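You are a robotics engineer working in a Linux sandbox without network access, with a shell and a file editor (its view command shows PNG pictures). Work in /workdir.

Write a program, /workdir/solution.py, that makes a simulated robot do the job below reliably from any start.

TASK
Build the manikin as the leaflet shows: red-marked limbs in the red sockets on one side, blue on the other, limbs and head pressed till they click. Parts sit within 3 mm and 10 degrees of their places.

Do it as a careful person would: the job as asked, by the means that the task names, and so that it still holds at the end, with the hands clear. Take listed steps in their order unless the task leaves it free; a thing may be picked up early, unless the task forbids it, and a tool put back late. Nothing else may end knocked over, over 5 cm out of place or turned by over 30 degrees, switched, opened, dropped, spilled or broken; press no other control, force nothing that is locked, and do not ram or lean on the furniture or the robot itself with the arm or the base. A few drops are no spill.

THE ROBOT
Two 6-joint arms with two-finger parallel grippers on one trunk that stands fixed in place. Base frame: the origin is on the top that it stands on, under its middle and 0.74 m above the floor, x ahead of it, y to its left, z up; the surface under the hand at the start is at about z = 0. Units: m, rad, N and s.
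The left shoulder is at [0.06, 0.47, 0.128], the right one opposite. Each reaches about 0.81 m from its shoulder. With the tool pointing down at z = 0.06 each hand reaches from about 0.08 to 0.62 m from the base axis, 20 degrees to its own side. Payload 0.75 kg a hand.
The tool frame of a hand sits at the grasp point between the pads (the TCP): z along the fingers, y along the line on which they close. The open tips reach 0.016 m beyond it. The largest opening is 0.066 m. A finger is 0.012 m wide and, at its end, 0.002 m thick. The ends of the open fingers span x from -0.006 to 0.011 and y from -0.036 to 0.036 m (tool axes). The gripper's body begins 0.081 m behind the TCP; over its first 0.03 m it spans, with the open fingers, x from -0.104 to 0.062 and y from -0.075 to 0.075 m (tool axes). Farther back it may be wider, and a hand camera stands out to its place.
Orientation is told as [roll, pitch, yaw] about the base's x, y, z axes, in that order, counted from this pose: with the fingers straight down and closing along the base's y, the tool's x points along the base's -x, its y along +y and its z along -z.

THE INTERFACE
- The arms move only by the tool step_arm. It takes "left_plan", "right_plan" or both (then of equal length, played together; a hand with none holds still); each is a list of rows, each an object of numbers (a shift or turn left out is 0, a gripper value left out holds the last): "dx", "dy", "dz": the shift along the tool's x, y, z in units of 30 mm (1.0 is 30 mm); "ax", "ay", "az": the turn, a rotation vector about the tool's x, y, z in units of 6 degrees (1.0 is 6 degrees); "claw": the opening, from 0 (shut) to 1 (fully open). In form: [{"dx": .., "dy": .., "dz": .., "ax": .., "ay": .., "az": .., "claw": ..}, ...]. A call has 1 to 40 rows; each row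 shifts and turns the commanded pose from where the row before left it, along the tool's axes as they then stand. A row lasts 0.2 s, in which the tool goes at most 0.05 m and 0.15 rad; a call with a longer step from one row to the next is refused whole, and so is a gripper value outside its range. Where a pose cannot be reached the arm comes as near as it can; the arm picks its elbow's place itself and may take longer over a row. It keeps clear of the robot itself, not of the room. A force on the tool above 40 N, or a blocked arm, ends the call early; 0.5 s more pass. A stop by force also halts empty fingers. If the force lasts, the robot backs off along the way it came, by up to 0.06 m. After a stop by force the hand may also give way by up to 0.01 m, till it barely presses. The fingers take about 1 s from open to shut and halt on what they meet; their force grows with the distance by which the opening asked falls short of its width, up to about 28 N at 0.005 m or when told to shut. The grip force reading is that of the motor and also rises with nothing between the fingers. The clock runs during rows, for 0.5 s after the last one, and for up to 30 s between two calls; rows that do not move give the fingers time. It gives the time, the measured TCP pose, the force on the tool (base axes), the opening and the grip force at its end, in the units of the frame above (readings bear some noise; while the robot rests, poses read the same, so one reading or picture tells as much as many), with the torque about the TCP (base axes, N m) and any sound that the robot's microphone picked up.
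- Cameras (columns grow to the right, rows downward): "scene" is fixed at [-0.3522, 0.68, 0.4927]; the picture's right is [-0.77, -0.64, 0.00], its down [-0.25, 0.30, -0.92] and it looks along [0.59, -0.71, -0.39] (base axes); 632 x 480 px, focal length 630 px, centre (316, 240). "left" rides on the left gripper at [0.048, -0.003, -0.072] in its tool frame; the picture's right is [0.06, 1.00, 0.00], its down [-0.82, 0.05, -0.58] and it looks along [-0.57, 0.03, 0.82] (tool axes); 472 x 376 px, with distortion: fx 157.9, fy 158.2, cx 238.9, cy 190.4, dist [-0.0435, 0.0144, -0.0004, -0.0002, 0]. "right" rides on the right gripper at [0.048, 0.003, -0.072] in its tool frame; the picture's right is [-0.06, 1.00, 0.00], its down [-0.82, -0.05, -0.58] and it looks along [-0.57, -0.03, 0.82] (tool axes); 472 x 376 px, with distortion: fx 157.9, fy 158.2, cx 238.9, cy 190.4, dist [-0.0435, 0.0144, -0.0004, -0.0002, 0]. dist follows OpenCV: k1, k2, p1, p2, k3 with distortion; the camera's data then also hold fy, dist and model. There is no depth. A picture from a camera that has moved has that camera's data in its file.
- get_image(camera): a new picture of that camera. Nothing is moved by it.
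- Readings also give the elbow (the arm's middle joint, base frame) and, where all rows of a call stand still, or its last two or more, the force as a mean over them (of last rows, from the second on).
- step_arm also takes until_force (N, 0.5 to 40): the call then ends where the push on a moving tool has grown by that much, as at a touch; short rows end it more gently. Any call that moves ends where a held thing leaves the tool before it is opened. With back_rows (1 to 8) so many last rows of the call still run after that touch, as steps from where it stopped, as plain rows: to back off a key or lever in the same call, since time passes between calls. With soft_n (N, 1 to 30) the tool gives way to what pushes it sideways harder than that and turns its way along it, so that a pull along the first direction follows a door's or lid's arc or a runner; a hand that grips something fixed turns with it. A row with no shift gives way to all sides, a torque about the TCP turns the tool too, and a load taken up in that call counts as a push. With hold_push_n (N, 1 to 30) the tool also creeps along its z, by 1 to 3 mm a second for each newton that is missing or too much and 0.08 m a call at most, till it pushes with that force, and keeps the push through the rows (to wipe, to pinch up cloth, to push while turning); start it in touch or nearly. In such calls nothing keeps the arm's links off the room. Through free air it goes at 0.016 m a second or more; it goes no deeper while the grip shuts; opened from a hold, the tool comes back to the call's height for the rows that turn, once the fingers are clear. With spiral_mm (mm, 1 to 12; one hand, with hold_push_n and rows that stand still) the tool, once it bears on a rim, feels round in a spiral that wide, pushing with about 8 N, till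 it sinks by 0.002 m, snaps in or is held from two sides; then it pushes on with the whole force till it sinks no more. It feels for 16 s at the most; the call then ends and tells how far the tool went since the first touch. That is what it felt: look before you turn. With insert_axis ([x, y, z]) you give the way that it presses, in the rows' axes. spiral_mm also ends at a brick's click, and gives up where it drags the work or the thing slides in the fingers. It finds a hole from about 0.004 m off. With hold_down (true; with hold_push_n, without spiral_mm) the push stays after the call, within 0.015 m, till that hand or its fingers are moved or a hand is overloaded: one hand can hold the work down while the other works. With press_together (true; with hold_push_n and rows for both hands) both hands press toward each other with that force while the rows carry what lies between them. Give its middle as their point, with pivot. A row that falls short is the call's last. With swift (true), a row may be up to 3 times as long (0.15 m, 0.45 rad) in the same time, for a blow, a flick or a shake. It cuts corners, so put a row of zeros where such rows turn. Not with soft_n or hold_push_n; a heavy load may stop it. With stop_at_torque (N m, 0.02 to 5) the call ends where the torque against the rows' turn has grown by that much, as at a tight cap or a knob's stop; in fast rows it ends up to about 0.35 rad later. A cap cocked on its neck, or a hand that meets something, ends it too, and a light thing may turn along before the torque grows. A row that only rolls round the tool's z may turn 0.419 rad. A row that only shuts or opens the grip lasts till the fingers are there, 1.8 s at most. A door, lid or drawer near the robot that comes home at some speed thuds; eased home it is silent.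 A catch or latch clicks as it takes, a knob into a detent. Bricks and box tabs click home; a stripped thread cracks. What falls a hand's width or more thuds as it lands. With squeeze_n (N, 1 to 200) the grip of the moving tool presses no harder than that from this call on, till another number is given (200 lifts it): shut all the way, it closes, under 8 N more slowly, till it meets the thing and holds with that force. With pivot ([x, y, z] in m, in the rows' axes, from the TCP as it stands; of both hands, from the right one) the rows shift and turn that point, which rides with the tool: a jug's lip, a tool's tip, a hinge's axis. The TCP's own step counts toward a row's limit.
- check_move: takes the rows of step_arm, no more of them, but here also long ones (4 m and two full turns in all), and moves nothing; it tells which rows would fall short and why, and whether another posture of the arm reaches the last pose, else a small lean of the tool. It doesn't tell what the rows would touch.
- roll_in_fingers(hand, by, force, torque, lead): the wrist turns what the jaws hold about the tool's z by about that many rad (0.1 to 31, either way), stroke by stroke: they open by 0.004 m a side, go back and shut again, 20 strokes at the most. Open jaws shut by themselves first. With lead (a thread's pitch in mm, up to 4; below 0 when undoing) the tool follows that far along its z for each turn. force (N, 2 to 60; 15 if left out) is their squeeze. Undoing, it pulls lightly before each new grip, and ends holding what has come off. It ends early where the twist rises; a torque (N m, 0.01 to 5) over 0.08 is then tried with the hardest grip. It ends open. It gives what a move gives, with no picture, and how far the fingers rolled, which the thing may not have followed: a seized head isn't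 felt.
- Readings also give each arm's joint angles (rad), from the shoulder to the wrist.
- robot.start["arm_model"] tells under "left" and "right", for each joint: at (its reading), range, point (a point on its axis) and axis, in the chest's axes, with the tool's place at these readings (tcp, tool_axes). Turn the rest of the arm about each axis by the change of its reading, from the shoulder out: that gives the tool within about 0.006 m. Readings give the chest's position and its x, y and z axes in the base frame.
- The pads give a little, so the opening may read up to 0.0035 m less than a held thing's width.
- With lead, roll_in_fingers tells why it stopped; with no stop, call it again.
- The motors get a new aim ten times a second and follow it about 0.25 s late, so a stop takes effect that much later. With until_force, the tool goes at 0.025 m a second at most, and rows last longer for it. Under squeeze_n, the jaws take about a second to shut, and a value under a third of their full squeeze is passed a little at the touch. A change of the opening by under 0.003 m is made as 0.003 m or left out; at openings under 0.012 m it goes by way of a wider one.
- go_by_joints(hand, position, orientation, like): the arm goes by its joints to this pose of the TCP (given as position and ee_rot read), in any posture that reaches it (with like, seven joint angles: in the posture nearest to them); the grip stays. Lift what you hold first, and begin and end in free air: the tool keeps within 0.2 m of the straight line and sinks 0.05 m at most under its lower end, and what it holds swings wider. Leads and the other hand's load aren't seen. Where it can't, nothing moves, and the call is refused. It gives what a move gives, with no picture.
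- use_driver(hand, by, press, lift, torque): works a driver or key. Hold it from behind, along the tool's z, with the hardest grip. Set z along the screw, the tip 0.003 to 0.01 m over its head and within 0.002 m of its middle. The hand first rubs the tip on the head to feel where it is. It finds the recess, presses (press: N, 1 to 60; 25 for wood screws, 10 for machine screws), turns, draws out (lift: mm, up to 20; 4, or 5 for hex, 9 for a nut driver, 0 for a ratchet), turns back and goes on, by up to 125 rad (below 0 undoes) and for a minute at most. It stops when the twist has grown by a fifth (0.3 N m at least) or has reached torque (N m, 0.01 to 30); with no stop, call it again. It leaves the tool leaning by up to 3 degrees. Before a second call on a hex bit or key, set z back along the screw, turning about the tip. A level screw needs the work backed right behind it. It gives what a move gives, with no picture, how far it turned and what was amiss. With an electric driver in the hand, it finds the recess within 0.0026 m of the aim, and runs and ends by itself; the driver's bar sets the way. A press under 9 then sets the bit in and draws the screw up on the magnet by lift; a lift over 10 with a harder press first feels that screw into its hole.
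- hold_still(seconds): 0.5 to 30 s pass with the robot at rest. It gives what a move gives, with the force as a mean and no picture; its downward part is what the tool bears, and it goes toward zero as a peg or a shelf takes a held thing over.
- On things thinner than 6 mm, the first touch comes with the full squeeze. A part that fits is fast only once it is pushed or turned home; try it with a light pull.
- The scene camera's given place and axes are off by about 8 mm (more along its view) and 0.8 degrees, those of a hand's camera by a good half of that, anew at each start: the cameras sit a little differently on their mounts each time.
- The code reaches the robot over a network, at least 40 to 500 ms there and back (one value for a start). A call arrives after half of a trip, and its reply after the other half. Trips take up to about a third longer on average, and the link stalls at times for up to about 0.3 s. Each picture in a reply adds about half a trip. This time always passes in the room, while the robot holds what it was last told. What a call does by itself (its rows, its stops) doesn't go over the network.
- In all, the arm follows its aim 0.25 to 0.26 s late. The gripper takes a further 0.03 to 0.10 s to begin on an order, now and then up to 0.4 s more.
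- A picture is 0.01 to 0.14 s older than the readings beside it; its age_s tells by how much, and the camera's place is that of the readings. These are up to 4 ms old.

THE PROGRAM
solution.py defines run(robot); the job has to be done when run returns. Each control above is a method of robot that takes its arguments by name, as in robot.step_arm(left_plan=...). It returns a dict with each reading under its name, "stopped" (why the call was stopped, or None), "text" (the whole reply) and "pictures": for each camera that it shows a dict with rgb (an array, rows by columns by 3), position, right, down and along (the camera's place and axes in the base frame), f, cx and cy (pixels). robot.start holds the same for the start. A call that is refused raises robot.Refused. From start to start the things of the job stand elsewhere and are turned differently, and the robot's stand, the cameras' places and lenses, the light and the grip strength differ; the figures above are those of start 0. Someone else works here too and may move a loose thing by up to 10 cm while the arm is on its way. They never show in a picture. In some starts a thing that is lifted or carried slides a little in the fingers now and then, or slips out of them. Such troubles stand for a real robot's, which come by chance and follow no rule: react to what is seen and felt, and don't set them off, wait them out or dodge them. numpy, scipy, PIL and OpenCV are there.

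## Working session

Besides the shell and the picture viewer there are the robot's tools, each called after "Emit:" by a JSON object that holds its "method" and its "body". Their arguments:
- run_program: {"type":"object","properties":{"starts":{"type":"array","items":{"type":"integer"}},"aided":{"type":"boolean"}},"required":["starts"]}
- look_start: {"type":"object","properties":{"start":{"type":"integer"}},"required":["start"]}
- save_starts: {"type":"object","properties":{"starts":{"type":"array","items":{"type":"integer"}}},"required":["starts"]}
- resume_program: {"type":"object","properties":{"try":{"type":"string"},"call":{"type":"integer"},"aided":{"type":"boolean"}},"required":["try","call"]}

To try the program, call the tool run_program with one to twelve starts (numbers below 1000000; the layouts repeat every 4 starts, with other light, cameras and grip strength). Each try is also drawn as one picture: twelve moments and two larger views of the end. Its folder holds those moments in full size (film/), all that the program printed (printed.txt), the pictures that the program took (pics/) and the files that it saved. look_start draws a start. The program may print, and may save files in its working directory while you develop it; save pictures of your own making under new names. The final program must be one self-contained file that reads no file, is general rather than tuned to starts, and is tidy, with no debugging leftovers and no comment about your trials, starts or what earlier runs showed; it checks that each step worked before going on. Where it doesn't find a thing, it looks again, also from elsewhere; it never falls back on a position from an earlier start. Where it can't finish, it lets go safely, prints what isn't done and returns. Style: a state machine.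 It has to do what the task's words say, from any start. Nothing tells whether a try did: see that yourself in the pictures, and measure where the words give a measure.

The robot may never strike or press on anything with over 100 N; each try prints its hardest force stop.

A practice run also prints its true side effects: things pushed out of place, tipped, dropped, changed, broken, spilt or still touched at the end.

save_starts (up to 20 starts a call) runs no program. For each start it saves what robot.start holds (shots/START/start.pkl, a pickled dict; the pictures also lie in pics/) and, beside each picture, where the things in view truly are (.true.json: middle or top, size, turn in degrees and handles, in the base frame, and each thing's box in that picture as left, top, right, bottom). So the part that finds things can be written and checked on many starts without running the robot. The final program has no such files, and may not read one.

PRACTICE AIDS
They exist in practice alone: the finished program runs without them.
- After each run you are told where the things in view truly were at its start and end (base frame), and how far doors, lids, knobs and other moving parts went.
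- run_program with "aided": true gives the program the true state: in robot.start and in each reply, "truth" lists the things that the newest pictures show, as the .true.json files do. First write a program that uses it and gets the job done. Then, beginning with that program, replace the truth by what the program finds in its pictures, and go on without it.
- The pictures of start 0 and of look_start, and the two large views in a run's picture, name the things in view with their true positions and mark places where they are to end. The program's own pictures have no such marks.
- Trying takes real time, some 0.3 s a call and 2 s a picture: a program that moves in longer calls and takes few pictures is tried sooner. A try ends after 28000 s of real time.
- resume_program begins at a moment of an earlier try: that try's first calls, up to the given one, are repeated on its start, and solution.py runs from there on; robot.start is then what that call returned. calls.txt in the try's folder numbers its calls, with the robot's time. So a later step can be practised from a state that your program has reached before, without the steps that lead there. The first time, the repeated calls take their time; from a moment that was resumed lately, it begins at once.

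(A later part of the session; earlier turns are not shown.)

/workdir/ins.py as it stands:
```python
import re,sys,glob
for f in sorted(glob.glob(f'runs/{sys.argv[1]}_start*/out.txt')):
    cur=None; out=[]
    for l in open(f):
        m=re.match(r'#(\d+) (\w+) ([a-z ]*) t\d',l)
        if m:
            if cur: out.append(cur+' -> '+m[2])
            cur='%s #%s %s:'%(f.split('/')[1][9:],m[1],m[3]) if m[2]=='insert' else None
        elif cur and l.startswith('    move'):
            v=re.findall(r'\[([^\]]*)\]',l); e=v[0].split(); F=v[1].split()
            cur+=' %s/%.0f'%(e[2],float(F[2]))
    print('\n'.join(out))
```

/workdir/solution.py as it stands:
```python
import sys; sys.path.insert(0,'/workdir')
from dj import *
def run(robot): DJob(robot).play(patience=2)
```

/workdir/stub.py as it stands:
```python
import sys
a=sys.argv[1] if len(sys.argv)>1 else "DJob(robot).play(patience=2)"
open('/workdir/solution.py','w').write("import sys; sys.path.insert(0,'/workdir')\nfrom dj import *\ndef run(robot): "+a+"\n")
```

Emit:
{"method": "run_program", "body": {"starts": [0,1,2,3,4,5,6,7], "aided": true}}

```text
start 0: the program ran to its end; ended at 1416 s after 914 calls; force stops 0; side effects: none; picture: runs/022_start0/film.png
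truly, at the start (base frame, m): manikin stand middle [0.22, 0.08, 0.149], turned -89.0 degrees; manikin pelvis middle [0.131, -0.045, 0.016], turned -117.0 degrees; manikin waist ball middle [0.079, 0.071, 0.009], turned -81.0 degrees; manikin chest middle [0.04, 0.226, 0.029], turned -58.0 degrees; manikin neck middle [0.156, -0.145, 0.008], turned -112.0 degrees; straight manikin leg middle [0.27, 0.218, 0.084], turned -85.0 degrees; bent manikin leg middle [0.244, -0.094, 0.084], turned -91.0 degrees; raised manikin arm middle [0.261, 0.333, 0.15], turned -85.0 degrees; hanging manikin arm middle [0.235, -0.216, 0.07], turned -91.0 degrees; manikin head middle [0.047, -0.185, 0.02], turned -123.0 degrees; leaflet middle [0.485, 0.155, 0.133], turned -88.0 degrees; limb holder middle [0.242, -0.151, 0.053], turned -91.0 degrees; limb holder middle [0.268, 0.263, 0.053], turned -85.0 degrees
truly, at the end (base frame, m): manikin stand middle [0.22, 0.08, 0.149], turned -89.0 degrees; manikin pelvis middle [0.22, 0.08, 0.177], turned -89.0 degrees; manikin waist ball middle [0.221, 0.08, 0.202], turned -58.0 degrees; manikin chest middle [0.22, 0.08, 0.24], turned -90.0 degrees; manikin neck middle [0.22, 0.08, 0.277], turned -86.0 degrees; straight manikin leg middle [0.214, 0.099, 0.084], turned -89.0 degrees; bent manikin leg middle [0.21, 0.054, 0.084], turned -91.0 degrees; raised manikin arm middle [0.22, 0.142, 0.299], turned -90.0 degrees; hanging manikin arm middle [0.214, 0.021, 0.22], turned -90.0 degrees; manikin head middle [0.22, 0.08, 0.304], turned -110.0 degrees; limb holder middle [0.266, 0.266, 0.053], turned -84.0 degrees; ink pad middle [0.065, -0.72, 0.147], turned -90.0 degrees; leaflet middle [0.485, 0.155, 0.133], turned -88.0 degrees

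start 1: the program ran to its end; ended at 1601 s after 1066 calls; force stops 2, the hardest at 44 N; side effects: none; picture: runs/022_start1/film.png
truly, at the start (base frame, m): manikin stand middle [0.299, 0.053, 0.149], turned -72.0 degrees; manikin pelvis middle [0.15, 0.027, 0.016], turned -83.0 degrees; manikin chest middle [0.039, 0.165, 0.029], turned -53.0 degrees; manikin neck middle [0.131, -0.047, 0.008], turned -103.0 degrees; straight manikin leg middle [0.332, 0.247, 0.084], turned -69.0 degrees; bent manikin leg middle [0.338, -0.088, 0.084], turned -121.0 degrees; raised manikin arm middle [0.293, 0.356, 0.15], turned -69.0 degrees; hanging manikin arm middle [0.267, -0.188, 0.07], turned -121.0 degrees; manikin head middle [0.048, -0.128, 0.02], turned -117.0 degrees; limb holder middle [0.306, -0.135, 0.053], turned -121.0 degrees; leaflet middle [0.532, 0.031, 0.133], turned -88.0 degrees; limb holder middle [0.318, 0.29, 0.053], turned -69.0 degrees
truly, at the end (base frame, m): manikin stand middle [0.299, 0.053, 0.149], turned -71.0 degrees; manikin pelvis middle [0.299, 0.053, 0.177], turned -70.0 degrees; manikin waist ball middle [0.299, 0.053, 0.202], turned -147.0 degrees; manikin chest middle [0.299, 0.053, 0.24], turned -71.0 degrees; manikin neck middle [0.299, 0.052, 0.277], turned -5.0 degrees; straight manikin leg middle [0.287, 0.069, 0.084], turned -72.0 degrees; bent manikin leg middle [0.297, 0.025, 0.084], turned -72.0 degrees; raised manikin arm middle [0.375, 0.234, 0.02], turned 57.0 degrees; hanging manikin arm middle [0.312, -0.005, 0.22], turned -71.0 degrees; manikin head middle [0.298, 0.054, 0.305], turned -98.0 degrees; limb holder middle [0.307, -0.137, 0.053], turned -123.0 degrees; leaflet middle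 [0.532, 0.031, 0.133], turned -88.0 degrees; limb holder middle [0.318, 0.29, 0.053], turned -69.0 degrees

start 2: the program ran to its end; ended at 1299 s after 856 calls; force stops 4, the hardest at 46 N; side effects: none; picture: runs/022_start2/film.png
truly, at the start (base frame, m): manikin stand middle [0.24, -0.018, 0.149], turned -97.0 degrees; manikin pelvis middle [0.111, -0.026, 0.016], turned -107.0 degrees; manikin waist ball middle [0.105, 0.062, 0.009], turned -103.0 degrees; manikin chest middle [0.016, 0.186, 0.029], turned -102.0 degrees; manikin neck middle [0.025, -0.164, 0.008], turned -94.0 degrees; straight manikin leg middle [0.206, 0.203, 0.084], turned -107.0 degrees; bent manikin leg middle [0.232, -0.179, 0.084], turned -103.0 degrees; raised manikin arm middle [0.242, 0.313, 0.15], turned -107.0 degrees; hanging manikin arm middle [0.197, -0.297, 0.07], turned -103.0 degrees; manikin head middle [0.032, -0.23, 0.02], turned -91.0 degrees; limb holder middle [0.222, 0.245, 0.053], turned -107.0 degrees; limb holder middle [0.218, -0.235, 0.053], turned -103.0 degrees; leaflet middle [0.443, 0.067, 0.133], turned -92.0 degrees
truly, at the end (base frame, m): manikin stand middle [0.24, -0.017, 0.149], turned -98.0 degrees; manikin pelvis middle [0.24, -0.017, 0.177], turned -97.0 degrees; manikin waist ball middle [0.24, -0.017, 0.202], turned -46.0 degrees; manikin chest middle [0.24, -0.017, 0.24], turned -97.0 degrees; manikin neck middle [0.24, -0.017, 0.277], turned 71.0 degrees; straight manikin leg middle [0.236, 0.002, 0.084], turned -99.0 degrees; bent manikin leg middle [0.226, -0.041, 0.084], turned -98.0 degrees; raised manikin arm middle [0.248, 0.044, 0.299], turned -97.0 degrees; hanging manikin arm middle [0.227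, -0.076, 0.221], turned -96.0 degrees; manikin head middle [0.238, -0.018, 0.308], turned 99.0 degrees; limb holder middle [0.221, 0.245, 0.053], turned -107.0 degrees; limb holder middle [0.214, -0.241, 0.053], turned -103.0 degrees

start 3: the program ran to its end; ended at 345 s after 181 calls; force stops 0; side effects: mk leg red is still touched; picture: runs/022_start3/film.png
truly, at the start (base frame, m): manikin stand middle [0.282, 0.024, 0.149], turned -93.0 degrees; manikin pelvis middle [0.166, -0.008, 0.016], turned -77.0 degrees; manikin waist ball middle [0.108, 0.078, 0.009], turned -115.0 degrees; manikin chest middle [0.154, 0.269, 0.029], turned -79.0 degrees; manikin neck middle [0.164, -0.104, 0.008], turned -115.0 degrees; straight manikin leg middle [0.316, 0.171, 0.084], turned -56.0 degrees; bent manikin leg middle [0.287, -0.147, 0.084], turned -114.0 degrees; raised manikin arm middle [0.254, 0.268, 0.15], turned -56.0 degrees; hanging manikin arm middle [0.231, -0.256, 0.07], turned -114.0 degrees; limb holder middle [0.262, -0.198, 0.053], turned -114.0 degrees; leaflet middle [0.509, 0.065, 0.133], turned -87.0 degrees; limb holder middle [0.293, 0.209, 0.053], turned -56.0 degrees
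truly, at the end (base frame, m): manikin stand middle [0.282, 0.024, 0.149], turned -93.0 degrees; manikin pelvis middle [0.166, -0.008, 0.016], turned -77.0 degrees; manikin waist ball middle [0.108, 0.078, 0.009], turned -115.0 degrees; manikin chest middle [0.154, 0.269, 0.029], turned -79.0 degrees; manikin neck middle [0.164, -0.104, 0.008], turned -115.0 degrees; straight manikin leg middle [0.365, -0.497, 0.329], turned -76.0 degrees; bent manikin leg middle [0.287, -0.147, 0.084], turned -114.0 degrees; raised manikin arm middle [0.254, 0.268, 0.15], turned -57.0 degrees; hanging manikin arm middle [0.231, -0.256, 0.07], turned -114.0 degrees; manikin head middle [0.152, -0.272, 0.02], turned -74.0 degrees; ink pad middle [0.065, -0.72, 0.147], turned -90.0 degrees; limb holder middle [0.292, 0.209, 0.053], turned -57.0 degrees; limb holder middle [0.262, -0.198, 0.053], turned -114.0 degrees

start 4: the program ran to its end; ended at 1417 s after 1006 calls; force stops 0; side effects: none; picture: runs/022_start4/film.png
truly, at the start (base frame, m): manikin stand middle [0.22, 0.08, 0.149], turned -89.0 degrees; manikin pelvis middle [0.131, -0.045, 0.016], turned -117.0 degrees; manikin waist ball middle [0.079, 0.071, 0.009], turned -81.0 degrees; manikin chest middle [0.04, 0.226, 0.029], turned -58.0 degrees; manikin neck middle [0.156, -0.145, 0.008], turned -112.0 degrees; straight manikin leg middle [0.27, 0.218, 0.084], turned -85.0 degrees; bent manikin leg middle [0.244, -0.094, 0.084], turned -91.0 degrees; raised manikin arm middle [0.261, 0.333, 0.15], turned -85.0 degrees; hanging manikin arm middle [0.235, -0.216, 0.07], turned -91.0 degrees; manikin head middle [0.047, -0.185, 0.02], turned -123.0 degrees; leaflet middle [0.485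, 0.155, 0.133], turned -88.0 degrees; limb holder middle [0.268, 0.263, 0.053], turned -85.0 degrees; limb holder middle [0.242, -0.151, 0.053], turned -91.0 degrees
truly, at the end (base frame, m): manikin stand middle [0.221, 0.08, 0.149], turned -90.0 degrees; manikin pelvis middle [0.221, 0.08, 0.177], turned -90.0 degrees; manikin waist ball middle [0.22, 0.08, 0.202], turned -45.0 degrees; manikin chest middle [0.221, 0.08, 0.24], turned -88.0 degrees; manikin neck middle [0.22, 0.08, 0.277], turned -90.0 degrees; straight manikin leg middle [0.214, 0.099, 0.084], turned -90.0 degrees; bent manikin leg middle [0.21, 0.054, 0.084], turned -89.0 degrees; raised manikin arm middle [0.218, 0.142, 0.3], turned -86.0 degrees; hanging manikin arm middle [0.217, 0.02, 0.22], turned -88.0 degrees; manikin head middle [0.221, 0.08, 0.304], turned -144.0 degrees; limb holder middle [0.268, 0.263, 0.053], turned -84.0 degrees; ink pad middle [0.065, -0.72, 0.147], turned -90.0 degrees; leaflet middle [0.485, 0.155, 0.133], turned -88.0 degrees

start 5: the program ran to its end; ended at 1482 s after 943 calls; force stops 0; side effects: none; picture: runs/022_start5/film.png
truly, at the start (base frame, m): manikin stand middle [0.299, 0.053, 0.149], turned -72.0 degrees; manikin pelvis middle [0.15, 0.027, 0.016], turned -83.0 degrees; manikin chest middle [0.039, 0.165, 0.029], turned -53.0 degrees; manikin neck middle [0.131, -0.047, 0.008], turned -103.0 degrees; straight manikin leg middle [0.332, 0.247, 0.084], turned -69.0 degrees; bent manikin leg middle [0.338, -0.088, 0.084], turned -121.0 degrees; raised manikin arm middle [0.293, 0.356, 0.15], turned -69.0 degrees; hanging manikin arm middle [0.267, -0.188, 0.07], turned -121.0 degrees; manikin head middle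 [0.048, -0.128, 0.02], turned -117.0 degrees; limb holder middle [0.306, -0.135, 0.053], turned -121.0 degrees; leaflet middle [0.532, 0.031, 0.133], turned -88.0 degrees; limb holder middle [0.318, 0.29, 0.053], turned -69.0 degrees
truly, at the end (base frame, m): manikin stand middle [0.298, 0.053, 0.149], turned -72.0 degrees; manikin pelvis middle [0.298, 0.053, 0.177], turned -74.0 degrees; manikin waist ball middle [0.298, 0.053, 0.202], turned -152.0 degrees; manikin chest middle [0.298, 0.053, 0.24], turned -79.0 degrees; manikin neck middle [0.298, 0.052, 0.277], turned 112.0 degrees; straight manikin leg middle [0.286, 0.069, 0.084], turned -73.0 degrees; bent manikin leg middle [0.296, 0.025, 0.084], turned -73.0 degrees; raised manikin arm middle [0.083, 0.176, 0.008], turned 118.0 degrees; hanging manikin arm middle [0.304, -0.007, 0.22], turned -79.0 degrees; manikin head middle [0.298, 0.054, 0.305], turned -50.0 degrees; limb holder middle [0.317, 0.291, 0.053], turned -72.0 degrees; ink pad middle [0.065, -0.72, 0.147], turned -90.0 degrees

start 6: the program ran to its end; ended at 1182 s after 737 calls; force stops 0; side effects: none; picture: runs/022_start6/film.png
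truly, at the start (base frame, m): manikin stand middle [0.24, -0.018, 0.149], turned -97.0 degrees; manikin pelvis middle [0.111, -0.026, 0.016], turned -107.0 degrees; manikin waist ball middle [0.105, 0.062, 0.009], turned -103.0 degrees; manikin chest middle [0.016, 0.186, 0.029], turned -102.0 degrees; manikin neck middle [0.025, -0.164, 0.008], turned -94.0 degrees; straight manikin leg middle [0.206, 0.203, 0.084], turned -107.0 degrees; bent manikin leg middle [0.232, -0.179, 0.084], turned -103.0 degrees; raised manikin arm middle [0.242, 0.313, 0.15], turned -107.0 degrees; hanging manikin arm middle [0.197, -0.297, 0.07], turned -103.0 degrees; manikin head middle [0.032, -0.23, 0.02], turned -91.0 degrees; limb holder middle [0.222, 0.245, 0.053], turned -107.0 degrees; limb holder middle [0.218, -0.235, 0.053], turned -103.0 degrees; leaflet middle [0.443, 0.067, 0.133], turned -92.0 degrees
truly, at the end (base frame, m): manikin stand middle [0.24, -0.017, 0.149], turned -96.0 degrees; manikin pelvis middle [0.24, -0.017, 0.177], turned -97.0 degrees; manikin waist ball middle [0.24, -0.017, 0.202], turned -52.0 degrees; manikin chest middle [0.24, -0.017, 0.24], turned -95.0 degrees; manikin neck middle [0.24, -0.017, 0.277], turned 132.0 degrees; straight manikin leg middle [0.236, 0.003, 0.084], turned -96.0 degrees; bent manikin leg middle [0.227, -0.041, 0.084], turned -96.0 degrees; raised manikin arm middle [0.246, 0.045, 0.299], turned -95.0 degrees; hanging manikin arm middle [0.23, -0.076, 0.22], turned -94.0 degrees; manikin head middle [0.24, -0.017, 0.304], turned 91.0 degrees; limb holder middle [0.221, 0.246, 0.053], turned -107.0 degrees; limb holder middle [0.218, -0.236, 0.053], turned -104.0 degrees

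start 7: the program ran to its end; ended at 347 s after 181 calls; force stops 0; side effects: mk leg red is still touched; picture: runs/022_start7/film.png
truly, at the start (base frame, m): manikin stand middle [0.282, 0.024, 0.149], turned -93.0 degrees; manikin pelvis middle [0.166, -0.008, 0.016], turned -77.0 degrees; manikin waist ball middle [0.108, 0.078, 0.009], turned -115.0 degrees; manikin chest middle [0.154, 0.269, 0.029], turned -79.0 degrees; manikin neck middle [0.164, -0.104, 0.008], turned -115.0 degrees; straight manikin leg middle [0.316, 0.171, 0.084], turned -56.0 degrees; bent manikin leg middle [0.287, -0.147, 0.084], turned -114.0 degrees; raised manikin arm middle [0.254, 0.268, 0.15], turned -56.0 degrees; hanging manikin arm middle [0.231, -0.256, 0.07], turned -114.0 degrees; manikin head middle [0.152, -0.272, 0.02], turned -74.0 degrees; leaflet middle [0.509, 0.065, 0.133], turned -87.0 degrees; limb holder middle [0.293, 0.209, 0.053], turned -56.0 degrees; limb holder middle [0.262, -0.198, 0.053], turned -114.0 degrees
truly, at the end (base frame, m): manikin stand middle [0.282, 0.024, 0.149], turned -93.0 degrees; manikin pelvis middle [0.166, -0.008, 0.016], turned -77.0 degrees; manikin waist ball middle [0.108, 0.078, 0.009], turned -115.0 degrees; manikin chest middle [0.154, 0.269, 0.029], turned -79.0 degrees; manikin neck middle [0.164, -0.104, 0.008], turned -115.0 degrees; straight manikin leg middle [0.364, -0.499, 0.329], turned -68.0 degrees; bent manikin leg middle [0.287, -0.147, 0.084], turned -114.0 degrees; raised manikin arm middle [0.254, 0.268, 0.15], turned -57.0 degrees; hanging manikin arm middle [0.231, -0.256, 0.07], turned -114.0 degrees; manikin head middle [0.152, -0.272, 0.02], turned -74.0 degrees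; ink pad middle [0.065, -0.72, 0.147], turned -90.0 degrees; limb holder middle [0.293, 0.209, 0.053], turned -57.0 degrees; limb holder middle [0.262, -0.198, 0.053], turned -114.0 degrees
```

```bash
cd /workdir; for s in 0 1 2 3 4 5 6 7; do echo "== $s"; grep -E "TROUBLE|MOVED|CRASH|END|force|Error" runs/022_start$s/out.txt | cut -c1-220; done; python ins.py 022 | cut -c1-200
```

```text
== 0
END ['red leg', 'blue leg', 'pelvis', 'waist', 'chest', 'neck', 'head', 'blue arm', 'red arm'] []
== 1
!!MOVED #563 head [0.048, -0.128, 0.02] -117.0 0 -> [0.146, -0.148, 0.02] -116.0 0
TROUBLE #566 reach head the head does not stand as it seemed to
TROUBLE #763 carry blue arm the red holder has been moved
      #893 t1329 r  F [-0.2, -1.6, 1.4] w 0.0 stops so far: 1, the hardest at 44 N stopped in row 3 (right hand): the force on the tool passed its limit at 44 N (the readings are from after the stop)*
      #940 t1399 r  F [0.4, 2.6, 1.0] w 0.0 stops so far: 3, the hardest at 44 N stopped in row 3 (right hand): the force on the tool passed its limit at 43 N (the readings are from after the stop)*
TROUBLE #1063 check red arm the red arm has not stayed in its place
END ['red leg', 'blue leg', 'pelvis', 'waist', 'chest', 'neck', 'head', 'blue arm'] ['the blue arm is not pressed home']
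== 2
!!MOVED #191 blue arm [0.197, -0.297, 0.07] -103.0 2 -> [0.193, -0.302, 0.07] -103.0 2
!!MOVED #191 blue holder [0.218, -0.235, 0.053] -103.0 0 -> [0.214, -0.24, 0.053] -103.0 0
      #630 t973 l  F [-0.8, 2.1, -1.4] w 0.0 stops so far: 1, the hardest at 46 N stopped in row 3 (left hand): the force on the tool passed its limit at 46 N (the readings are from after the stop)*
      #655 t1007 r  F [-0.8, -1.2, -1.5] w 0.0 stops so far: 2, the hardest at 46 N stopped in row 3 (right hand): the force on the tool passed its limit at 43 N (the readings are from after the stop)*
      #680 t1040 l  F [-0.6, -0.5, 1.4] w 0.0 stops so far: 3, the hardest at 46 N stopped in row 3 (left hand): the force on the tool passed its limit at 45 N (the readings are from after the stop)*
      #698 t1062 l  F [0.4, -1.1, 1.8] w 0.0 stops so far: 4, the hardest at 46 N stopped in row 3 (left hand): the force on the tool passed its limit at 40 N (the readings are from after the stop)*
END ['red leg', 'blue leg', 'pelvis', 'waist', 'chest', 'neck', 'head', 'blue arm', 'red arm'] ['the head is not pressed home']
== 3
TROUBLE #99 carry red leg the right arm finds no free way
TROUBLE #141 carry red leg the right arm finds no free way
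TROUBLE #178 carry red leg the right arm finds no free way
END [] []
== 4
TROUBLE #343 take chest the chest has slipped out of the fingers
END ['red leg', 'blue leg', 'pelvis', 'waist', 'chest', 'neck', 'head', 'blue arm', 'red arm'] []
== 5
!!MOVED #774 blue arm [0.315, -0.005, 0.22] -68.0 0 -> [0.303, -0.007, 0.22] -80.0 0
TROUBLE #786 check red arm the red arm has not stayed in its place
TROUBLE #866 survey red arm not found: red arm
TROUBLE #940 survey red arm not found: red arm
END ['red leg', 'blue leg', 'pelvis', 'waist', 'chest', 'neck', 'head', 'blue arm'] []
== 6
END ['red leg', 'blue leg', 'pelvis', 'waist', 'chest', 'neck', 'head', 'blue arm', 'red arm'] []
== 7
TROUBLE #99 carry red leg the right arm finds no free way
TROUBLE #141 carry red leg the right arm finds no free way
TROUBLE #178 carry red leg the right arm finds no free way
END [] []
0 #108 red leg: 2.4/4 1.4/3 1.6/4 1.7/5 -> press
0 #167 blue leg: 0.9/0 4./6 7.8/9 9.7/11 -> withdraw
0 #183 blue leg: 1.4/3 5.1/6 9.5/10 -> withdraw
0 #206 blue leg: 0.4/3 3.8/4 3./5 2.6/3 -> press
0 #269 pelvis: -0.2/3 3.9/5 8.1/8 12.4/8 -> withdraw
0 #294 pelvis: -1.8/4 2./6 3./4 2./4 1.3/3 4.8/5 6.7/3 6.8/3 6.5/4 6.3/4 7.2/6 -> press
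0 #357 waist: 0.5/6 1.9/5 1.1/6 -0.6/4 -0.3/4 2.1/4 5.6/5 3.4/5 1.6/3 -> press
0 #422 chest: -2.2/9 -2./8 -1.8/9 -3./9 -1.8/8 -1.1/7 -2.6/6 -1.4/6 -> press
0 #490 neck: 0./7 3.7/9 4.3/7 2.8/6 0.4/7 -> press
0 #552 head: 1.4/7 5.3/8 8.5/10 11./10 -> withdraw
0 #571 head: 1.9/8 5.9/8 8.7/10 11.3/11 -> withdraw
0 #593 head: 3.1/6 6.5/8 9.4/10 -> withdraw
0 #626 head: 1.2/7 4.9/8 7.8/10 11.8/11 -> withdraw
0 #640 head: 2.2/6 5.2/7 7.9/8 11.7/10 -> withdraw
0 #661 head: 3.6/4 4.5/9 7.9/10 11.2/10 -> withdraw
0 #693 head: 3.4/7 5.7/7 8.9/8 11.2/9 -> withdraw
0 #718 head: 1.7/8 5.8/8 8.7/10 12.2/12 -> withdraw
0 #737 head: 0.8/8 4.3/9 7.6/8 8.7/9 -> press
0 #815 blue arm: -4.5/6 -5.5/5 -1.4/7 1.1/9 1.6/8 -> press
0 #883 red arm: -0.9/5 0.9/5 0.1/5 0.5/5 0.2/4 -> press
1 #113 red leg: 0.6/3 2.3/3 1.5/4 1.8/4 -> press
1 #183 blue leg: 1.5/-0 4.7/3 7.1/4 8.6/6 -> withdraw
1 #203 blue leg: 1.9/5 5.9/7 9.7/9 -> withdraw
1 #227 blue leg: 2.1/3 2.8/4 0.8/3 1.9/4 -> press
1 #293 pelvis: 3.4/2 3.6/4 7.4/6 11.2/8 -> withdraw
1 #310 pelvis: 4.6/2 4.2/4 7.6/8 11.9/8 -> withdraw
1 #323 pelvis: 1.3/3 3.9/5 7.9/7 11.5/10 -> withdraw
1 #347 pelvis: 0.4/4 3.2/5 4.6/3 3.8/4 8.3/4 4.4/4 5.6/5 3.8/4 6.7/4 4.6/0 4.4/4 -> press
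1 #411 waist: 0.4/5 1.4/6 0.6/6 1.4/7 0.5/5 2.3/4 3.7/3 5.8/4 7.5/1 -> press
1 #474 chest: -1.6/4 2./7 -0.6/6 -2.6/4 -1.7/5 -0.2/3 1.2/3 1.4/5 -> press
1 #540 neck: 1.6/6 0.3/8 1./7 0.5/7 0.6/6 -> press
1 #680 head: -0.4/8 2.9/8 7.2/10 9.4/10 -> withdraw
1 #704 head: 0.2/11 3.4/11 3.1/7 6.9/12 -> press
1 #819 blue arm: 3.8/8 4./7 7.5/9 -> withdraw
1 #842 blue arm: -1.3/5 0.2/6 -0.1/4 1.2/10 2./8 -> press
1 #1006 red arm: 0.1/4 1.3/2 6.3/8 -> withdraw
1 #1018 red arm: 1./5 4.7/7 8.1/9 -> press
2 #113 red leg: 1.9/0 5.2/5 8.8/7 10.8/7 -> withdraw
2 #139 red leg: 4.4/2 5.5/3 7.1/5 6.9/3 -> press
2 #204 blue leg: 0.6/4 0.8/5 0.8/4 1.5/4 -> press
2 #267 pelvis: -1.6/4 1.1/6 2.1/5 0.5/4 8.1/4 8.2/6 6.9/4 5.9/5 3.9/4 3.9/5 3.7/4 -> press
2 #331 waist: 1./5 2.8/6 5.7/8 6.5/5 7.6/5 9.5/5 -> press
2 #401 chest: 2.5/10 6.4/9 9.8/10 -> withdraw
2 #422 chest: 1.6/1 3.3/11 -0.2/5 0.8/8 0.5/7 0.1/6 0.7/5 0.7/4 -> press
2 #478 neck: -0.4/8 1.1/7 1.2/8 -0.1/5 1.6/8 -> press
2 #533 head: 1.7/10 4.7/10 7.2/11 11./12 -> withdraw
2 #553 head: -0.1/9 4.3/10 7.4/12 10.1/12 -> withdraw
2 #577 head: 0.2/12 3.5/12 6.6/5 8.2/10 -> press
2 #736 blue arm: 1.6/4 2.4/9 2.7/6 4.1/10 3.5/7 -> press
2 #816 red arm: 3./3 2.9/3 6.5/6 -> press

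4 #109 red leg: -0.1/4 1.6/3 0.8/5 1.7/6 -> press
4 #170 blue leg: -0.3/1 1.4/3 5.4/7 3./3 -> press
4 #231 pelvis: 1./4 1.3/4 -0.4/4 1.1/5 -0.4/4 1.2/5 1.1/4 0.9/4 2.4/6 1.8/6 2.6/6 -> press
4 #293 waist: 2.3/5 3./6 2.1/6 4.1/6 3.5/6 4.6/5 4.8/5 6.1/4 6.4/5 -> press
4 #456 chest: 2.1/4 5.2/7 8./5 10.4/7 -> press
4 #521 neck: -1.8/7 1.7/9 1.6/7 1.3/8 0.8/6 -> press
4 #577 head: 0.5/8 3.6/8 7./10 10.7/11 -> withdraw
4 #601 head: 1.8/6 4.4/8 8.6/10 11.1/10 -> withdraw
4 #627 head: 1.1/4 4.8/8 7.7/9 10.4/10 -> withdraw
4 #657 head: 1.6/7 5.1/8 8.2/9 10.2/10 -> withdraw
4 #681 head: 2.1/7 4.7/8 7.6/9 10.5/11 -> withdraw
4 #705 head: 0.2/7 3.7/8 7.8/9 10.8/11 -> withdraw
4 #736 head: 1./9 4.7/8 7.9/9 10.5/10 -> withdraw
4 #757 head: 1.1/6 4.4/9 8.1/6 10.4/10 -> withdraw
4 #773 head: 1.3/6 4.5/8 8.3/10 10.9/11 -> withdraw
4 #800 head: 0.4/9 3.4/11 4.6/9 6.3/11 -> press
4 #874 blue arm: 0.6/4 3.1/8 7.7/10 -> withdraw
4 #885 blue arm: -1.4/7 2.7/8 3.3/7 4.8/6 5.8/8 -> press
4 #968 red arm: 3.6/3 2.3/4 3./5 3.3/5 3.5/3 -> press
5 #110 red leg: 3.4/2 2.9/3 2.5/4 2.8/3 -> press
5 #169 blue leg: 0.4/2 1.7/3 2.4/4 1.9/2 -> press
5 #232 pelvis: -0.9/4 2.1/8 6.3/8 2./4 3.7/4 2.8/3 4.5/5 2.9/4 3.7/4 3.4/4 3.5/3 -> press
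5 #296 waist: -0.2/8 4.2/8 6.2/9 1.4/6 0.6/5 -2.9/2 0.4/4 3.5/3 4.1/4 -> press
5 #355 chest: -2.4/5 -2.2/4 -3.6/4 -5.5/4 -3.1/4 -2.7/5 -1.9/4 1.8/4 -> press
5 #414 neck: 2.5/6 3.8/10 7.3/10 11.9/10 -> withdraw
5 #429 neck: 2.7/7 -1.8/7 -4.8/8 -4.5/8 0.6/6 -> press
5 #495 head: 1.4/10 5.1/10 9.1/11 -> withdraw
5 #511 head: 2.3/5 4.9/11 9.1/11 -> withdraw
5 #531 head: 1.1/9 4.1/11 7.7/12 10.9/12 -> withdraw
5 #565 head: 0.5/5 5.5/9 8.9/12 10.9/12 -> withdraw
5 #579 head: 0.5/10 4.4/11 6.9/9 7.7/10 -> press
5 #662 blue arm: 1.3/6 -1.3/6 0.9/8 5./9 4.7/7 -> press
5 #749 red arm: -1.5/4 2.5/6 5.9/7 -> press
6 #109 red leg: 0.1/3 0.5/2 0.2/3 1.5/4 -> press
6 #164 blue leg: 1./2 3.2/2 1.7/3 1.4/2 -> press
6 #229 pelvis: 2.6/5 4./5 4.3/4 3.6/5 3.1/4 4.4/2 10.9/6 -> press
6 #296 waist: -0.6/5 -0.7/5 -0.6/5 -0.1/3 0.1/3 3.1/4 2.4/4 3.3/5 2.5/5 -> press
6 #366 chest: 1.3/9 3.3/1 2.9/8 0.8/8 1.4/7 1.6/5 2.3/5 2.7/3 -> press
6 #427 neck: 1./3 5./8 6.3/10 3.9/8 5./8 -> press
6 #480 head: 1.3/6 4.3/9 7.4/10 11.6/12 -> withdraw
6 #500 head: 1.7/7 4.1/10 7.5/12 10.4/12 -> withdraw
6 #527 head: 0.2/9 3.8/4 7.5/10 9.5/11 -> withdraw
6 #552 head: -0.2/10 2.6/12 6.1/13 7.4/10 -> press
6 #630 blue arm: -0.2/7 -2.8/6 -0.1/7 2.9/8 2.7/8 -> press
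6 #690 red arm: 2.4/3 2.9/4 4.8/5 3.1/4 2.5/4 -> press
```

```bash
cd /workdir && awk '/^#5[0-9][0-9] (align|insert|withdraw) head/,/^#7[0-9][0-9] choose/' runs/022_start2/out.txt | cut -c1-170 | head -150
```

```text
#524 align head t844 real719 w30.7 
    move #525 r [1.4 1.4 -6.5 -0.5 0.2 -0. ] F [5.2 10.5 8.2] w30.7 
   fit head 526,529,533 0.34/147 [1. -1.4 0.2 -2.1 0.1 0.2] vs truth [1.3 1.4 -0.5] yaw 102 tilt 2.7/2
   fit stand 526,529,533 0.36/395 [0.1 0. -0.1 0.  0. -0.1] vs truth [-0.1 0.7 -0.8] yaw 0 tilt 0.0/0
#533 insert head t863 real765 w30.7 off [-2.  1.1 14.8 2.4 -1.3 0.3]
    settle 2 [0.4 0.  0.6 0. -0. -0.3]
    settle 4 [-0.  0. -3.9 -0.8 0.3 -0. ]
   fit head 540,541 0.34/101 [-0.1 0.6 0.2 0.3 0.  0. ] vs truth [0.8 1. -0.1] yaw 102 tilt 0.5/3
   fit stand 540,541 0.36/276 [-0. -0.2 -0.  0.  0.  0. ] vs truth [-0.1 0.5 -0.9] yaw 0 tilt 0.0/0
    settle 5 [0.2 0.2 -1. -0.1 -0.  0.1]
    move #547 r [0.5 -0.2 1.7 0.1 -0.1 -0.1] F [6.1 12.9 9.8] w30.7 
    move #548 r [0.6 -0.4 4.7 0.7 -0.3 -0.2] F [5.3 12.9 9.5] w30.7 
    move #549 r [0.4 -0.9 7.2 1.1 -0.5 -0.2] F [5.1 12.1 11. ] w30.7 
    move #550 r [0.2 -1.4 11.  1.7 -0.7 -0.3] F [4.8 11.9 12.3] w30.7 
   fit head 551,552 0.33/101 [0.3 -0.3 -0.5 0.1 -0.4 -0.1] vs truth [0.5 1.1 0.1] yaw 103 tilt 2.1/5
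   fit stand 551,552 0.36/285 [-0.2 0.1 -0.  0.  0.  0. ] vs truth [-0.4 0.7 -0.9] yaw 0 tilt 0.0/0
#552 withdraw head t882 real827 w30.7 
    move #553 r [-0.9 -4.4 8.9 0.7 -0.3 -0.4] F [-4. -9.4 -8.4] w30.7 
#553 insert head t886 real836 w30.7 off [1.4 4.7 29. -1.7 2.3 -0.8]
    settle 2 [-0.9 0.8 0.6 -0.  0.1 0.3]
    settle 4 [-1.5 -0.6 0.9 -0. -0.2 0.2]
   fit head 560,561 0.35/103 [-0.  0.5 0.7 0.3 0.  0. ] vs truth [1.2 1.5 -0.8] yaw 102 tilt 0.4/6
   fit stand 560,561 0.36/284 [-0. -0.1 -0.  0.  0.  0. ] vs truth [-0.4 0.6 -0.9] yaw 0 tilt 0.0/0
    settle 4 [0.1 -1. -2.6 -0.6 0.4 -0.1]
   fit head 566,567 0.32/101 [-0. -0. -0.3 0.1 -0. -0. ] vs truth [0.6 1.4 -0.3] yaw 102 tilt 0.5/4
   fit stand 566,567 0.36/282 [0.2 0.1 0. 0. 0. 0. ] vs truth [-0.2 0.7 -0.9] yaw 0 tilt 0.0/0
    settle 3 [0.2 0.4 0.4 0.2 -0.  0.1]
    move #571 r [-0.1 0.8 -0.1 0.2 0.1 0.1] F [5. 14.4 9.3] w30.7 
    move #572 r [-0.4 -0.  4.3 0.6 -0.1 0.1] F [4.4 12.7 9.6] w30.7 
    move #573 r [-0.5 -1.1 7.4 1.2 -0.3 0.1] F [5.8 10.3 11.7] w30.7 
    move #574 r [-0.4 -0.9 10.1 1.7 -0.5 0.1] F [3.9 9.2 12.1] w30.7 
   fit head 575,576 0.32/100 [0.2 0.1 -0.1 1.4 -0.5 -0.1] vs truth [0.5 1.7 -0.4] yaw 102 tilt 3.2/7
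   fit stand 575,576 0.36/280 [0. 0. -0. 0. 0. 0.] vs truth [-0.2 0.7 -0.9] yaw 0 tilt 0.0/0
#576 withdraw head t907 real907 w30.7 
    move #577 r [-2.4 -3.2 8.9 0.8 -0.1 0.2] F [-4.1 -8.7 -7.3] w30.7 
#577 insert head t910 real916 w30.7 off [3.2 1.6 29. -3.2 2.4 0.1]
    settle 2 [0.8 0.3 0.2 -0.1 0.1 -0.2]
    settle 4 [-1. -0.3 1.9 0.2 0. -0.1]
   fit head 584,585 0.34/101 [-0. -0. -0.2 0. -0. -0. ] vs truth [0.8 1.3 -0.7] yaw 102 tilt 0.2/4
   fit stand 584,585 0.34/290 [-0. 0. 0. 0. 0. 0.] vs truth [-0.2 0.7 -0.9] yaw 0 tilt 0.0/0
    settle 4 [2.1 -0.2 -4.6 -0.5 0.1 -0.2]
   fit head 590,591 0.33/100 [-0.5 0.3 0.2 0.3 0.2 -0. ] vs truth [1.5 1.6 -0.8] yaw 102 tilt 0.4/3
   fit stand 590,591 0.35/291 [0.1 -0.1 -0.  0.  0.  0. ] vs truth [-0.1 0.6 -1. ] yaw 0 tilt 0.0/0
    settle 6 [-1.3 1.6 -0.8 0.1 0.  0.3]
    move #598 r [-1.1 0.5 0.2 0.1 0.1 0.2] F [3.5 13.3 11.5] w30.7 
    move #599 r [-1.3 -0.1 3.5 0.6 0.  0.2] F [3.4 12.9 11.5] w30.7 
    move #600 r [-1.2 -0.5 6.6 1. -0.1 0.2] F [0.2 4. 4.9] w30.7 
    move #601 r [-1.4 -1.  8.2 1.1 -0.2 0.2] F [2.3 8. 9.9] w30.7 
   fit head 602,603 0.34/98 [1.  0.4 -0.7 0.4 0.1 0.2] vs truth [0.6 1. 0. ] yaw 102 tilt 1.5/4
   fit stand 602,603 0.35/281 [-0.2 0.3 0.1 0.  0.  0. ] vs truth [-0.3 0.9 -0.9] yaw 0 tilt 0.0/0
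#603 press head t935 real1000 w30.7 off [0.2 0.3 7.4 -1.3 0.6 0.3]
    lean #604 4 [-0.1 -0.4 5.6 0.9 -0.3 -0.1] F [2.9 9.5 14.4] M [-0.08, -0.02, -0.03] w30.7
   fit head 605,606 0.34/99 [0.1 -0.3 0.7 -0. -0.  0.2] vs truth [0.7 1.6 -0.1] yaw 103 tilt 2.4/5
   fit stand 605,606 0.36/280 [0.1 -0.1 0.1 0.  0. -0. ] vs truth [-0.2 0.8 -0.8] yaw 0 tilt 0.0/0
#606 release head t938 real1009 w30.7 off [0.2 0.3 6.3 -2.  1.3 0.5]
    lean #607 0 [0.9 -0.4 0.7 0.2 -0.1 -0.1] F [0.9 -0.7 -3.4] M [0.11, -0.17, 0.18] w30.7
    move #609 r [0.1 -1.3 2.2 0.4 0. -0. ] F [-3.7 -6.9 -6.4] w37.7 
#609 check head t944 real1018 w37.7 
   fit head 610,611 0.31/88 [-0.3 -0.7 5.9 0.4 -0.2 0.2] vs truth [0.4 1.9 -0.4] yaw 102 tilt 0.4/5
   fit stand 610,611 0.36/241 [0.  0.2 -0.1 0.  0.  0.1] vs truth [-0.2 1. -0.9] yaw 0 tilt 0.0/0
#611 push head t944 real1021 w37.7 
   fit head 617 0.32/59 [-0.2 -0.4 0.7 0.1 -0.2 0. ] vs truth [0.2 1.4 0.2] yaw 102 tilt 0.7/5
   fit stand 617 0.00/0 [0. 0. 0. 0. 0. 0.] vs truth [-0.2 1. -0.9] yaw 0 tilt 0.0/0
    settle 3 [0.2 -0.3 -3.9 0.7 -0.1 -0.3]
    move #621 l [-0.6 0.8 4.4 -0.6 0.1 0.1] F [5.4 -6.2 4.1] w0.0 
    lean #622 6 [-1.2 0.9 4. -0.7 -0.2 0.2] F [0.3 -1.6 10. ] M [0.02, -0.07, 0.11] w0.0
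    lean #623 10 [-2.3 0.2 3. -0.6 -0.2 -0.1] F [-0.1 -0.2 13.2] M [0.03, -0.01, 0.12] w0.0
    lean #624 14 [-4. -0.5 1.8 -0.3 -0.5 -0.2] F [0.5 1.4 16.5] M [-0.13, 0.14, -0.14] w0.0
    lean #625 18 [-4.2 -0.6 2.3 -0.3 -0.6 -0.3] F [-3.9 3.5 17.8] M [-0.21, 0.07, 0.13] w0.0
    lean #626 22 [-4.2 -0.5 2. -0.2 -1. -0.4] F [-1.8 1.1 23.5] M [-0.22, 0.09, 0.09] w0.0
    lean #627 26 [-4.2 -0.5 2. -0.2 -1. -0.4] F [-2.3 1.6 28.5] M [-0.17, 0.0, -0.07] w0.0
    lean #628 30 [-3.8 -0.6 2. -0.2 -0.7 -0.2] F [0.8 -1.9 33.4] M [-0.3, 0.18, -0.09] w0.0
    lean #629 34 [-3.8 -0.5 1.8 -0.2 -0.9 -0.3] F [-0.9 1.9 35.4] M [-0.34, 0.27, -0.02] w0.0
      #630 t973 l  F [-0.8, 2.1, -1.4] w 0.0 stops so far: 1, the hardest at 46 N stopped in row 3 (left hand): the force on the tool passed its limit at 46 N (the readin
    lean #630 38 [-5.2 -0.8 1.7 -0.1 -0.7 -0.5] F [-0.8 2.1 -1.4] M [-0.09, -0.03, -0.04] w0.0
      #631 t974 l  F [-1.5, -0.3, -1.3] w 0.0 stops so far: 1, the hardest at 46 N
    lean #631 0 [0.1 -0.1 0.6 -0. -0.2 -0. ] F [-1.5 -0.3 -1.3] M [-0.09, -0.04, 0.04] w0.0
      #632 t976 l  F [-0.4, 0.1, -5.6] w 0.0 stops so far: 1, the hardest at 46 N
    move #632 l [4.  0.4 -1.7 0.3 0.2 0.2] F [-0.4 0.1 -5.6] w0.0 
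#632 check head t976 real1079 w0.0 
   fit head 633,634 0.29/81 [-0.2 -0.2 -1.5 -0.2 -1.1 -0. ] vs truth [0.5 1.3 0.7] yaw 102 tilt 1.6/9
   fit stand 633,634 0.34/108 [-0.3 0.8 0.1 -0.  0. -0.2] vs truth [-0.5 1.9 -0.9] yaw 0 tilt 0.0/0
#634 push head t976 real1081 w0.0 
      #635 t979 r  F [-3.0, 0.4, -3.5] w 0.0 stops so far: 1, the hardest at 46 N
      #636 t984 l  F [0.2, -1.2, -5.1] w 0.0 stops so far: 1, the hardest at 46 N
      #639 t988 r  F [-2.0, -1.7, 1.0] w 0.0 stops so far: 1, the hardest at 46 N
      #642 t990 r  F [-1.7, -3.0, 0.5] w 0.0 stops so far: 1, the hardest at 46 N
   fit head 643 0.26/59 [-0.1 -0.6 -0.1 0.5 -0.5 0. ] vs truth [0.3 0.6 0.6] yaw 102 tilt 2.1/9
   fit stand 643 0.00/0 [0. 0. 0. 0. 0. 0.] vs truth [-0.5 1.9 -0.9] yaw 0 tilt 0.0/0
      #644 t993 r  F [0.3, -0.6, 3.5] w 0.0 stops so far: 1, the hardest at 46 N
      #645 t994 r  F [6.3, 4.1, 3.1] w 0.0 stops so far: 1, the hardest at 46 N
      #646 t995 r  F [-4.8, -3.5, -4.0] w 0.0 stops so far: 1, the hardest at 46 N
    settle 3 [-1.4 0. -1.9 -0.  0.1 0.5]
      #647 t997 r  F [4.8, 5.3, 3.5] w 0.0 stops so far: 1, the hardest at 46 N
    move #647 r [0.8 0.1 4.1 0.4 -0.4 0.1] F [4.8 5.3 3.5] w0.0 
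      #648 t998 r  F [-1.6, -0.2, 9.2] w 0.0 stops so far: 1, the hardest at 46 N
    lean #648 6 [0.3 0.1 3.3 0.7 -0.2 0.1] F [-1.6 -0.2 9.2] M [0.17, 0.1, 0.11] w0.0
      #649 t1000 r  F [3.9, 5.3, 16.8] w 0.0 stops so far: 1, the hardest at 46 N
    lean #649 10 [0.5 0.2 3.5 0.7 -0.3 -0.1] F [3.9 5.3 16.8] M [0.08, 0.19, 0.17] w0.0
      #650 t1001 r  F [-0.5, 1.1, 20.2] w 0.0 stops so far: 1, the hardest at 46 N
    lean #650 14 [0.5 0.2 3.5 0.7 -0.3 -0.1] F [-0.5 1.1 20.2] M [0.14, 0.13, -0.14] w0.0
      #651 t1002 r  F [-0.8, -0.2, 23.0] w 0.0 stops so far: 1, the hardest at 46 N
    lean #651 18 [0.3 -0.1 3.1 0.7 -0.4 0. ] F [-0.8 -0.2 23. ] M [0.23, 0.26, -0.01] w0.0
      #652 t1004 r  F [1.5, 4.3, 31.7] w 0.0 stops so far: 1, the hardest at 46 N
    lean #652 22 [0.3 -0.1 3.1 0.7 -0.4 0. ] F [1.5 4.3 31.7] M [0.11, 0.19, 0.05] w0.0
      #653 t1005 r  F [1.4, 3.7, 36.0] w 0.0 stops so far: 1, the hardest at 46 N
    lean #653 26 [0.6 0.1 3.1 0.7 -0.4 -0.1] F [1.4 3.7 36. ] M [0.12, 0.36, 0.14] w0.0
      #654 t1006 r  F [1.3, 1.2, 38.7] w 0.0 stops so far: 1, the hardest at 46 N
    lean #654 30 [0.6 0.1 3.1 0.6 -0.3 -0.1] F [1.3 1.2 38.7] M [0.37, 0.37, 0.24] w0.0
      #655 t1007 r  F [-0.8, -1.2, -1.5] w 0.0 stops so far: 2, the hardest at 46 N stopped in row 3 (right hand): the force on the tool passed its limit at 43 N (the rea
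    lean #655 34 [2.7 -0.2 3.5 0.7 -0.3 -0.4] F [-0.8 -1.2 -1.5] M [0.05, 0.05, -0.07] w0.0
      #656 t1008 r  F [-1.1, 0.3, 0.2] w 0.0 stops so far: 2, the hardest at 46 N
    lean #656 0 [0. 0. 0. 0. 0. 0.] F [-1.1 0.3 0.2] M [0.02, 0.08, -0.17] w0.0
      #657 t1010 r  F [-3.4, -4.1, -4.5] w 0.0 stops so far: 2, the hardest at 46 N
    move #657 r [-0.8 0.4 0.8 -0.1 0.  0.3] F [-3.4 -4.1 -4.5] w0.0 
#657 check head t1010 real1135 w0.0 
   fit head 658,659 0.25/69 [0.2 -0.2 -0.4 0.3 -0.4 0.1] vs truth [0.4 0.3 0.2] yaw 102 tilt 2.6/9
   fit stand 658,659 0.29/28 [0.3 -0.1 -0.  0.  0.  0. ] vs truth [-0.2 1.8 -0.9] yaw 0 tilt 0.0/0
#659 push head t1010 real1138 w0.0 
      #660 t1016 r  F [1.7, 0.3, -3.0] w 0.0 stops so far: 2, the hardest at 46 N
      #663 t1020 l  F [1.1, 0.4, 3.7] w 0.0 stops so far: 2, the hardest at 46 N
      #666 t1023 l  F [0.7, 0.4, 2.9] w 0.0 stops so far: 2, the hardest at 46 N
   fit head 667 0.35/56 [-0.1 0.1 0.3 0. -0.1 -0.1] vs truth [0.2 0.4 0.6] yaw 102 tilt 2.7/9
   fit stand 667 0.00/0 [0. 0. 0. 0. 0. 0.] vs truth [-0.2 1.8 -0.9] yaw 0 tilt 0.0/0
      #668 t1025 l  F [2.2, -2.2, 3.3] w 0.0 stops so far: 2, the hardest at 46 N
      #669 t1026 l  F [-0.1, -0.7, -0.8] w 0.0 stops so far: 2, the hardest at 46 N
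      #670 t1027 l  F [0.6, -3.5, -1.9] w 0.0 stops so far: 2, the hardest at 46 N
    settle 3 [-0.9 -0.5 -1.6 -0.1 0.3 -0.3]
      #671 t1029 l  F [3.9, -5.5, 2.7] w 0.0 stops so far: 2, the hardest at 46 N
    move #671 l [0.3 -0.1 4.1 -0.5 -0.3 -0.1] F [3.9 -5.5 2.7] w0.0 
      #672 t1031 l  F [-1.5, 0.8, 8.9] w 0.0 stops so far: 2, the hardest at 46 N
    lean #672 6 [0.8 -0.  1.7 -0.2 -0.6 -0. ] F [-1.5 0.8 8.9] M [0.1, 0.02, 0.11] w0.0
      #673 t1032 l  F [-2.9, 1.6, 10.9] w 0.0 stops so far: 2, the hardest at 46 N
    lean #673 10 [0.8 -0.  1.7 -0.2 -0.7 -0.1] F [-2.9 1.6 10.9] M [-0.12, 0.13, 0.1] w0.0
      #674 t1033 l  F [1.9, -5.0, 21.4] w 0.0 stops so far: 2, the hardest at 46 N
    lean #674 14 [0.8 -0.1 2. -0.3 -0.7 -0.1] F [1.9 -5. 21.4] M [0.15, -0.02, 0.08] w0.0
      #675 t1034 l  F [4.5, -5.8, 24.6] w 0.0 stops so far: 2, the hardest at 46 N
    lean #675 18 [1.1 -0.3 2. -0.4 -0.8 0. ] F [4.5 -5.8 24.6] M [0.01, 0.13, -0.11] w0.0
      #676 t1036 l  F [-2.9, 0.7, 24.7] w 0.0 stops so far: 2, the hardest at 46 N
    lean #676 22 [0.8 0.2 2.3 -0.4 -0.8 0. ] F [-2.9 0.7 24.7] M [-0.27, 0.23, 0.19] w0.0
      #677 t1037 l  F [-0.8, -0.3, 29.7] w 0.0 stops so far: 2, the hardest at 46 N
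    lean #677 26 [0.4 0.4 1.9 -0.2 -0.6 -0. ] F [-0.8 -0.3 29.7] M [-0.29, 0.33, 0.06] w0.0
      #678 t1038 l  F [-1.0, 1.6, 34.2] w 0.0 stops so far: 2, the hardest at 46 N
    lean #678 30 [0.9 0.1 2.7 -0.3 -0.7 0.1] F [-1.  1.6 34.2] M [-0.29, 0.44, -0.1] w0.0
      #679 t1039 l  F [-3.0, 2.4, 36.5] w 0.0 stops so far: 2, the hardest at 46 N
    lean #679 34 [0.9 0.2 2.3 -0.2 -0.8 0.1] F [-3.  2.4 36.5] M [-0.41, 0.4, 0.18] w0.0
      #680 t1040 l  F [-0.6, -0.5, 1.4] w 0.0 stops so far: 3, the hardest at 46 N stopped in row 3 (left hand): the force on the tool passed its limit at 45 N (the readi
    lean #680 38 [0.9 0.2 2.3 -0.2 -0.8 0.1] F [-0.6 -0.5 1.4] M [0.11, -0.01, 0.04] w0.0
      #681 t1042 l  F [0.7, -0.2, 2.1] w 0.0 stops so far: 3, the hardest at 46 N
    lean #681 0 [0. 0. 0. 0. 0. 0.] F [0.7 -0.2 2.1] M [0.12, 0.0, 0.03] w0.0
```

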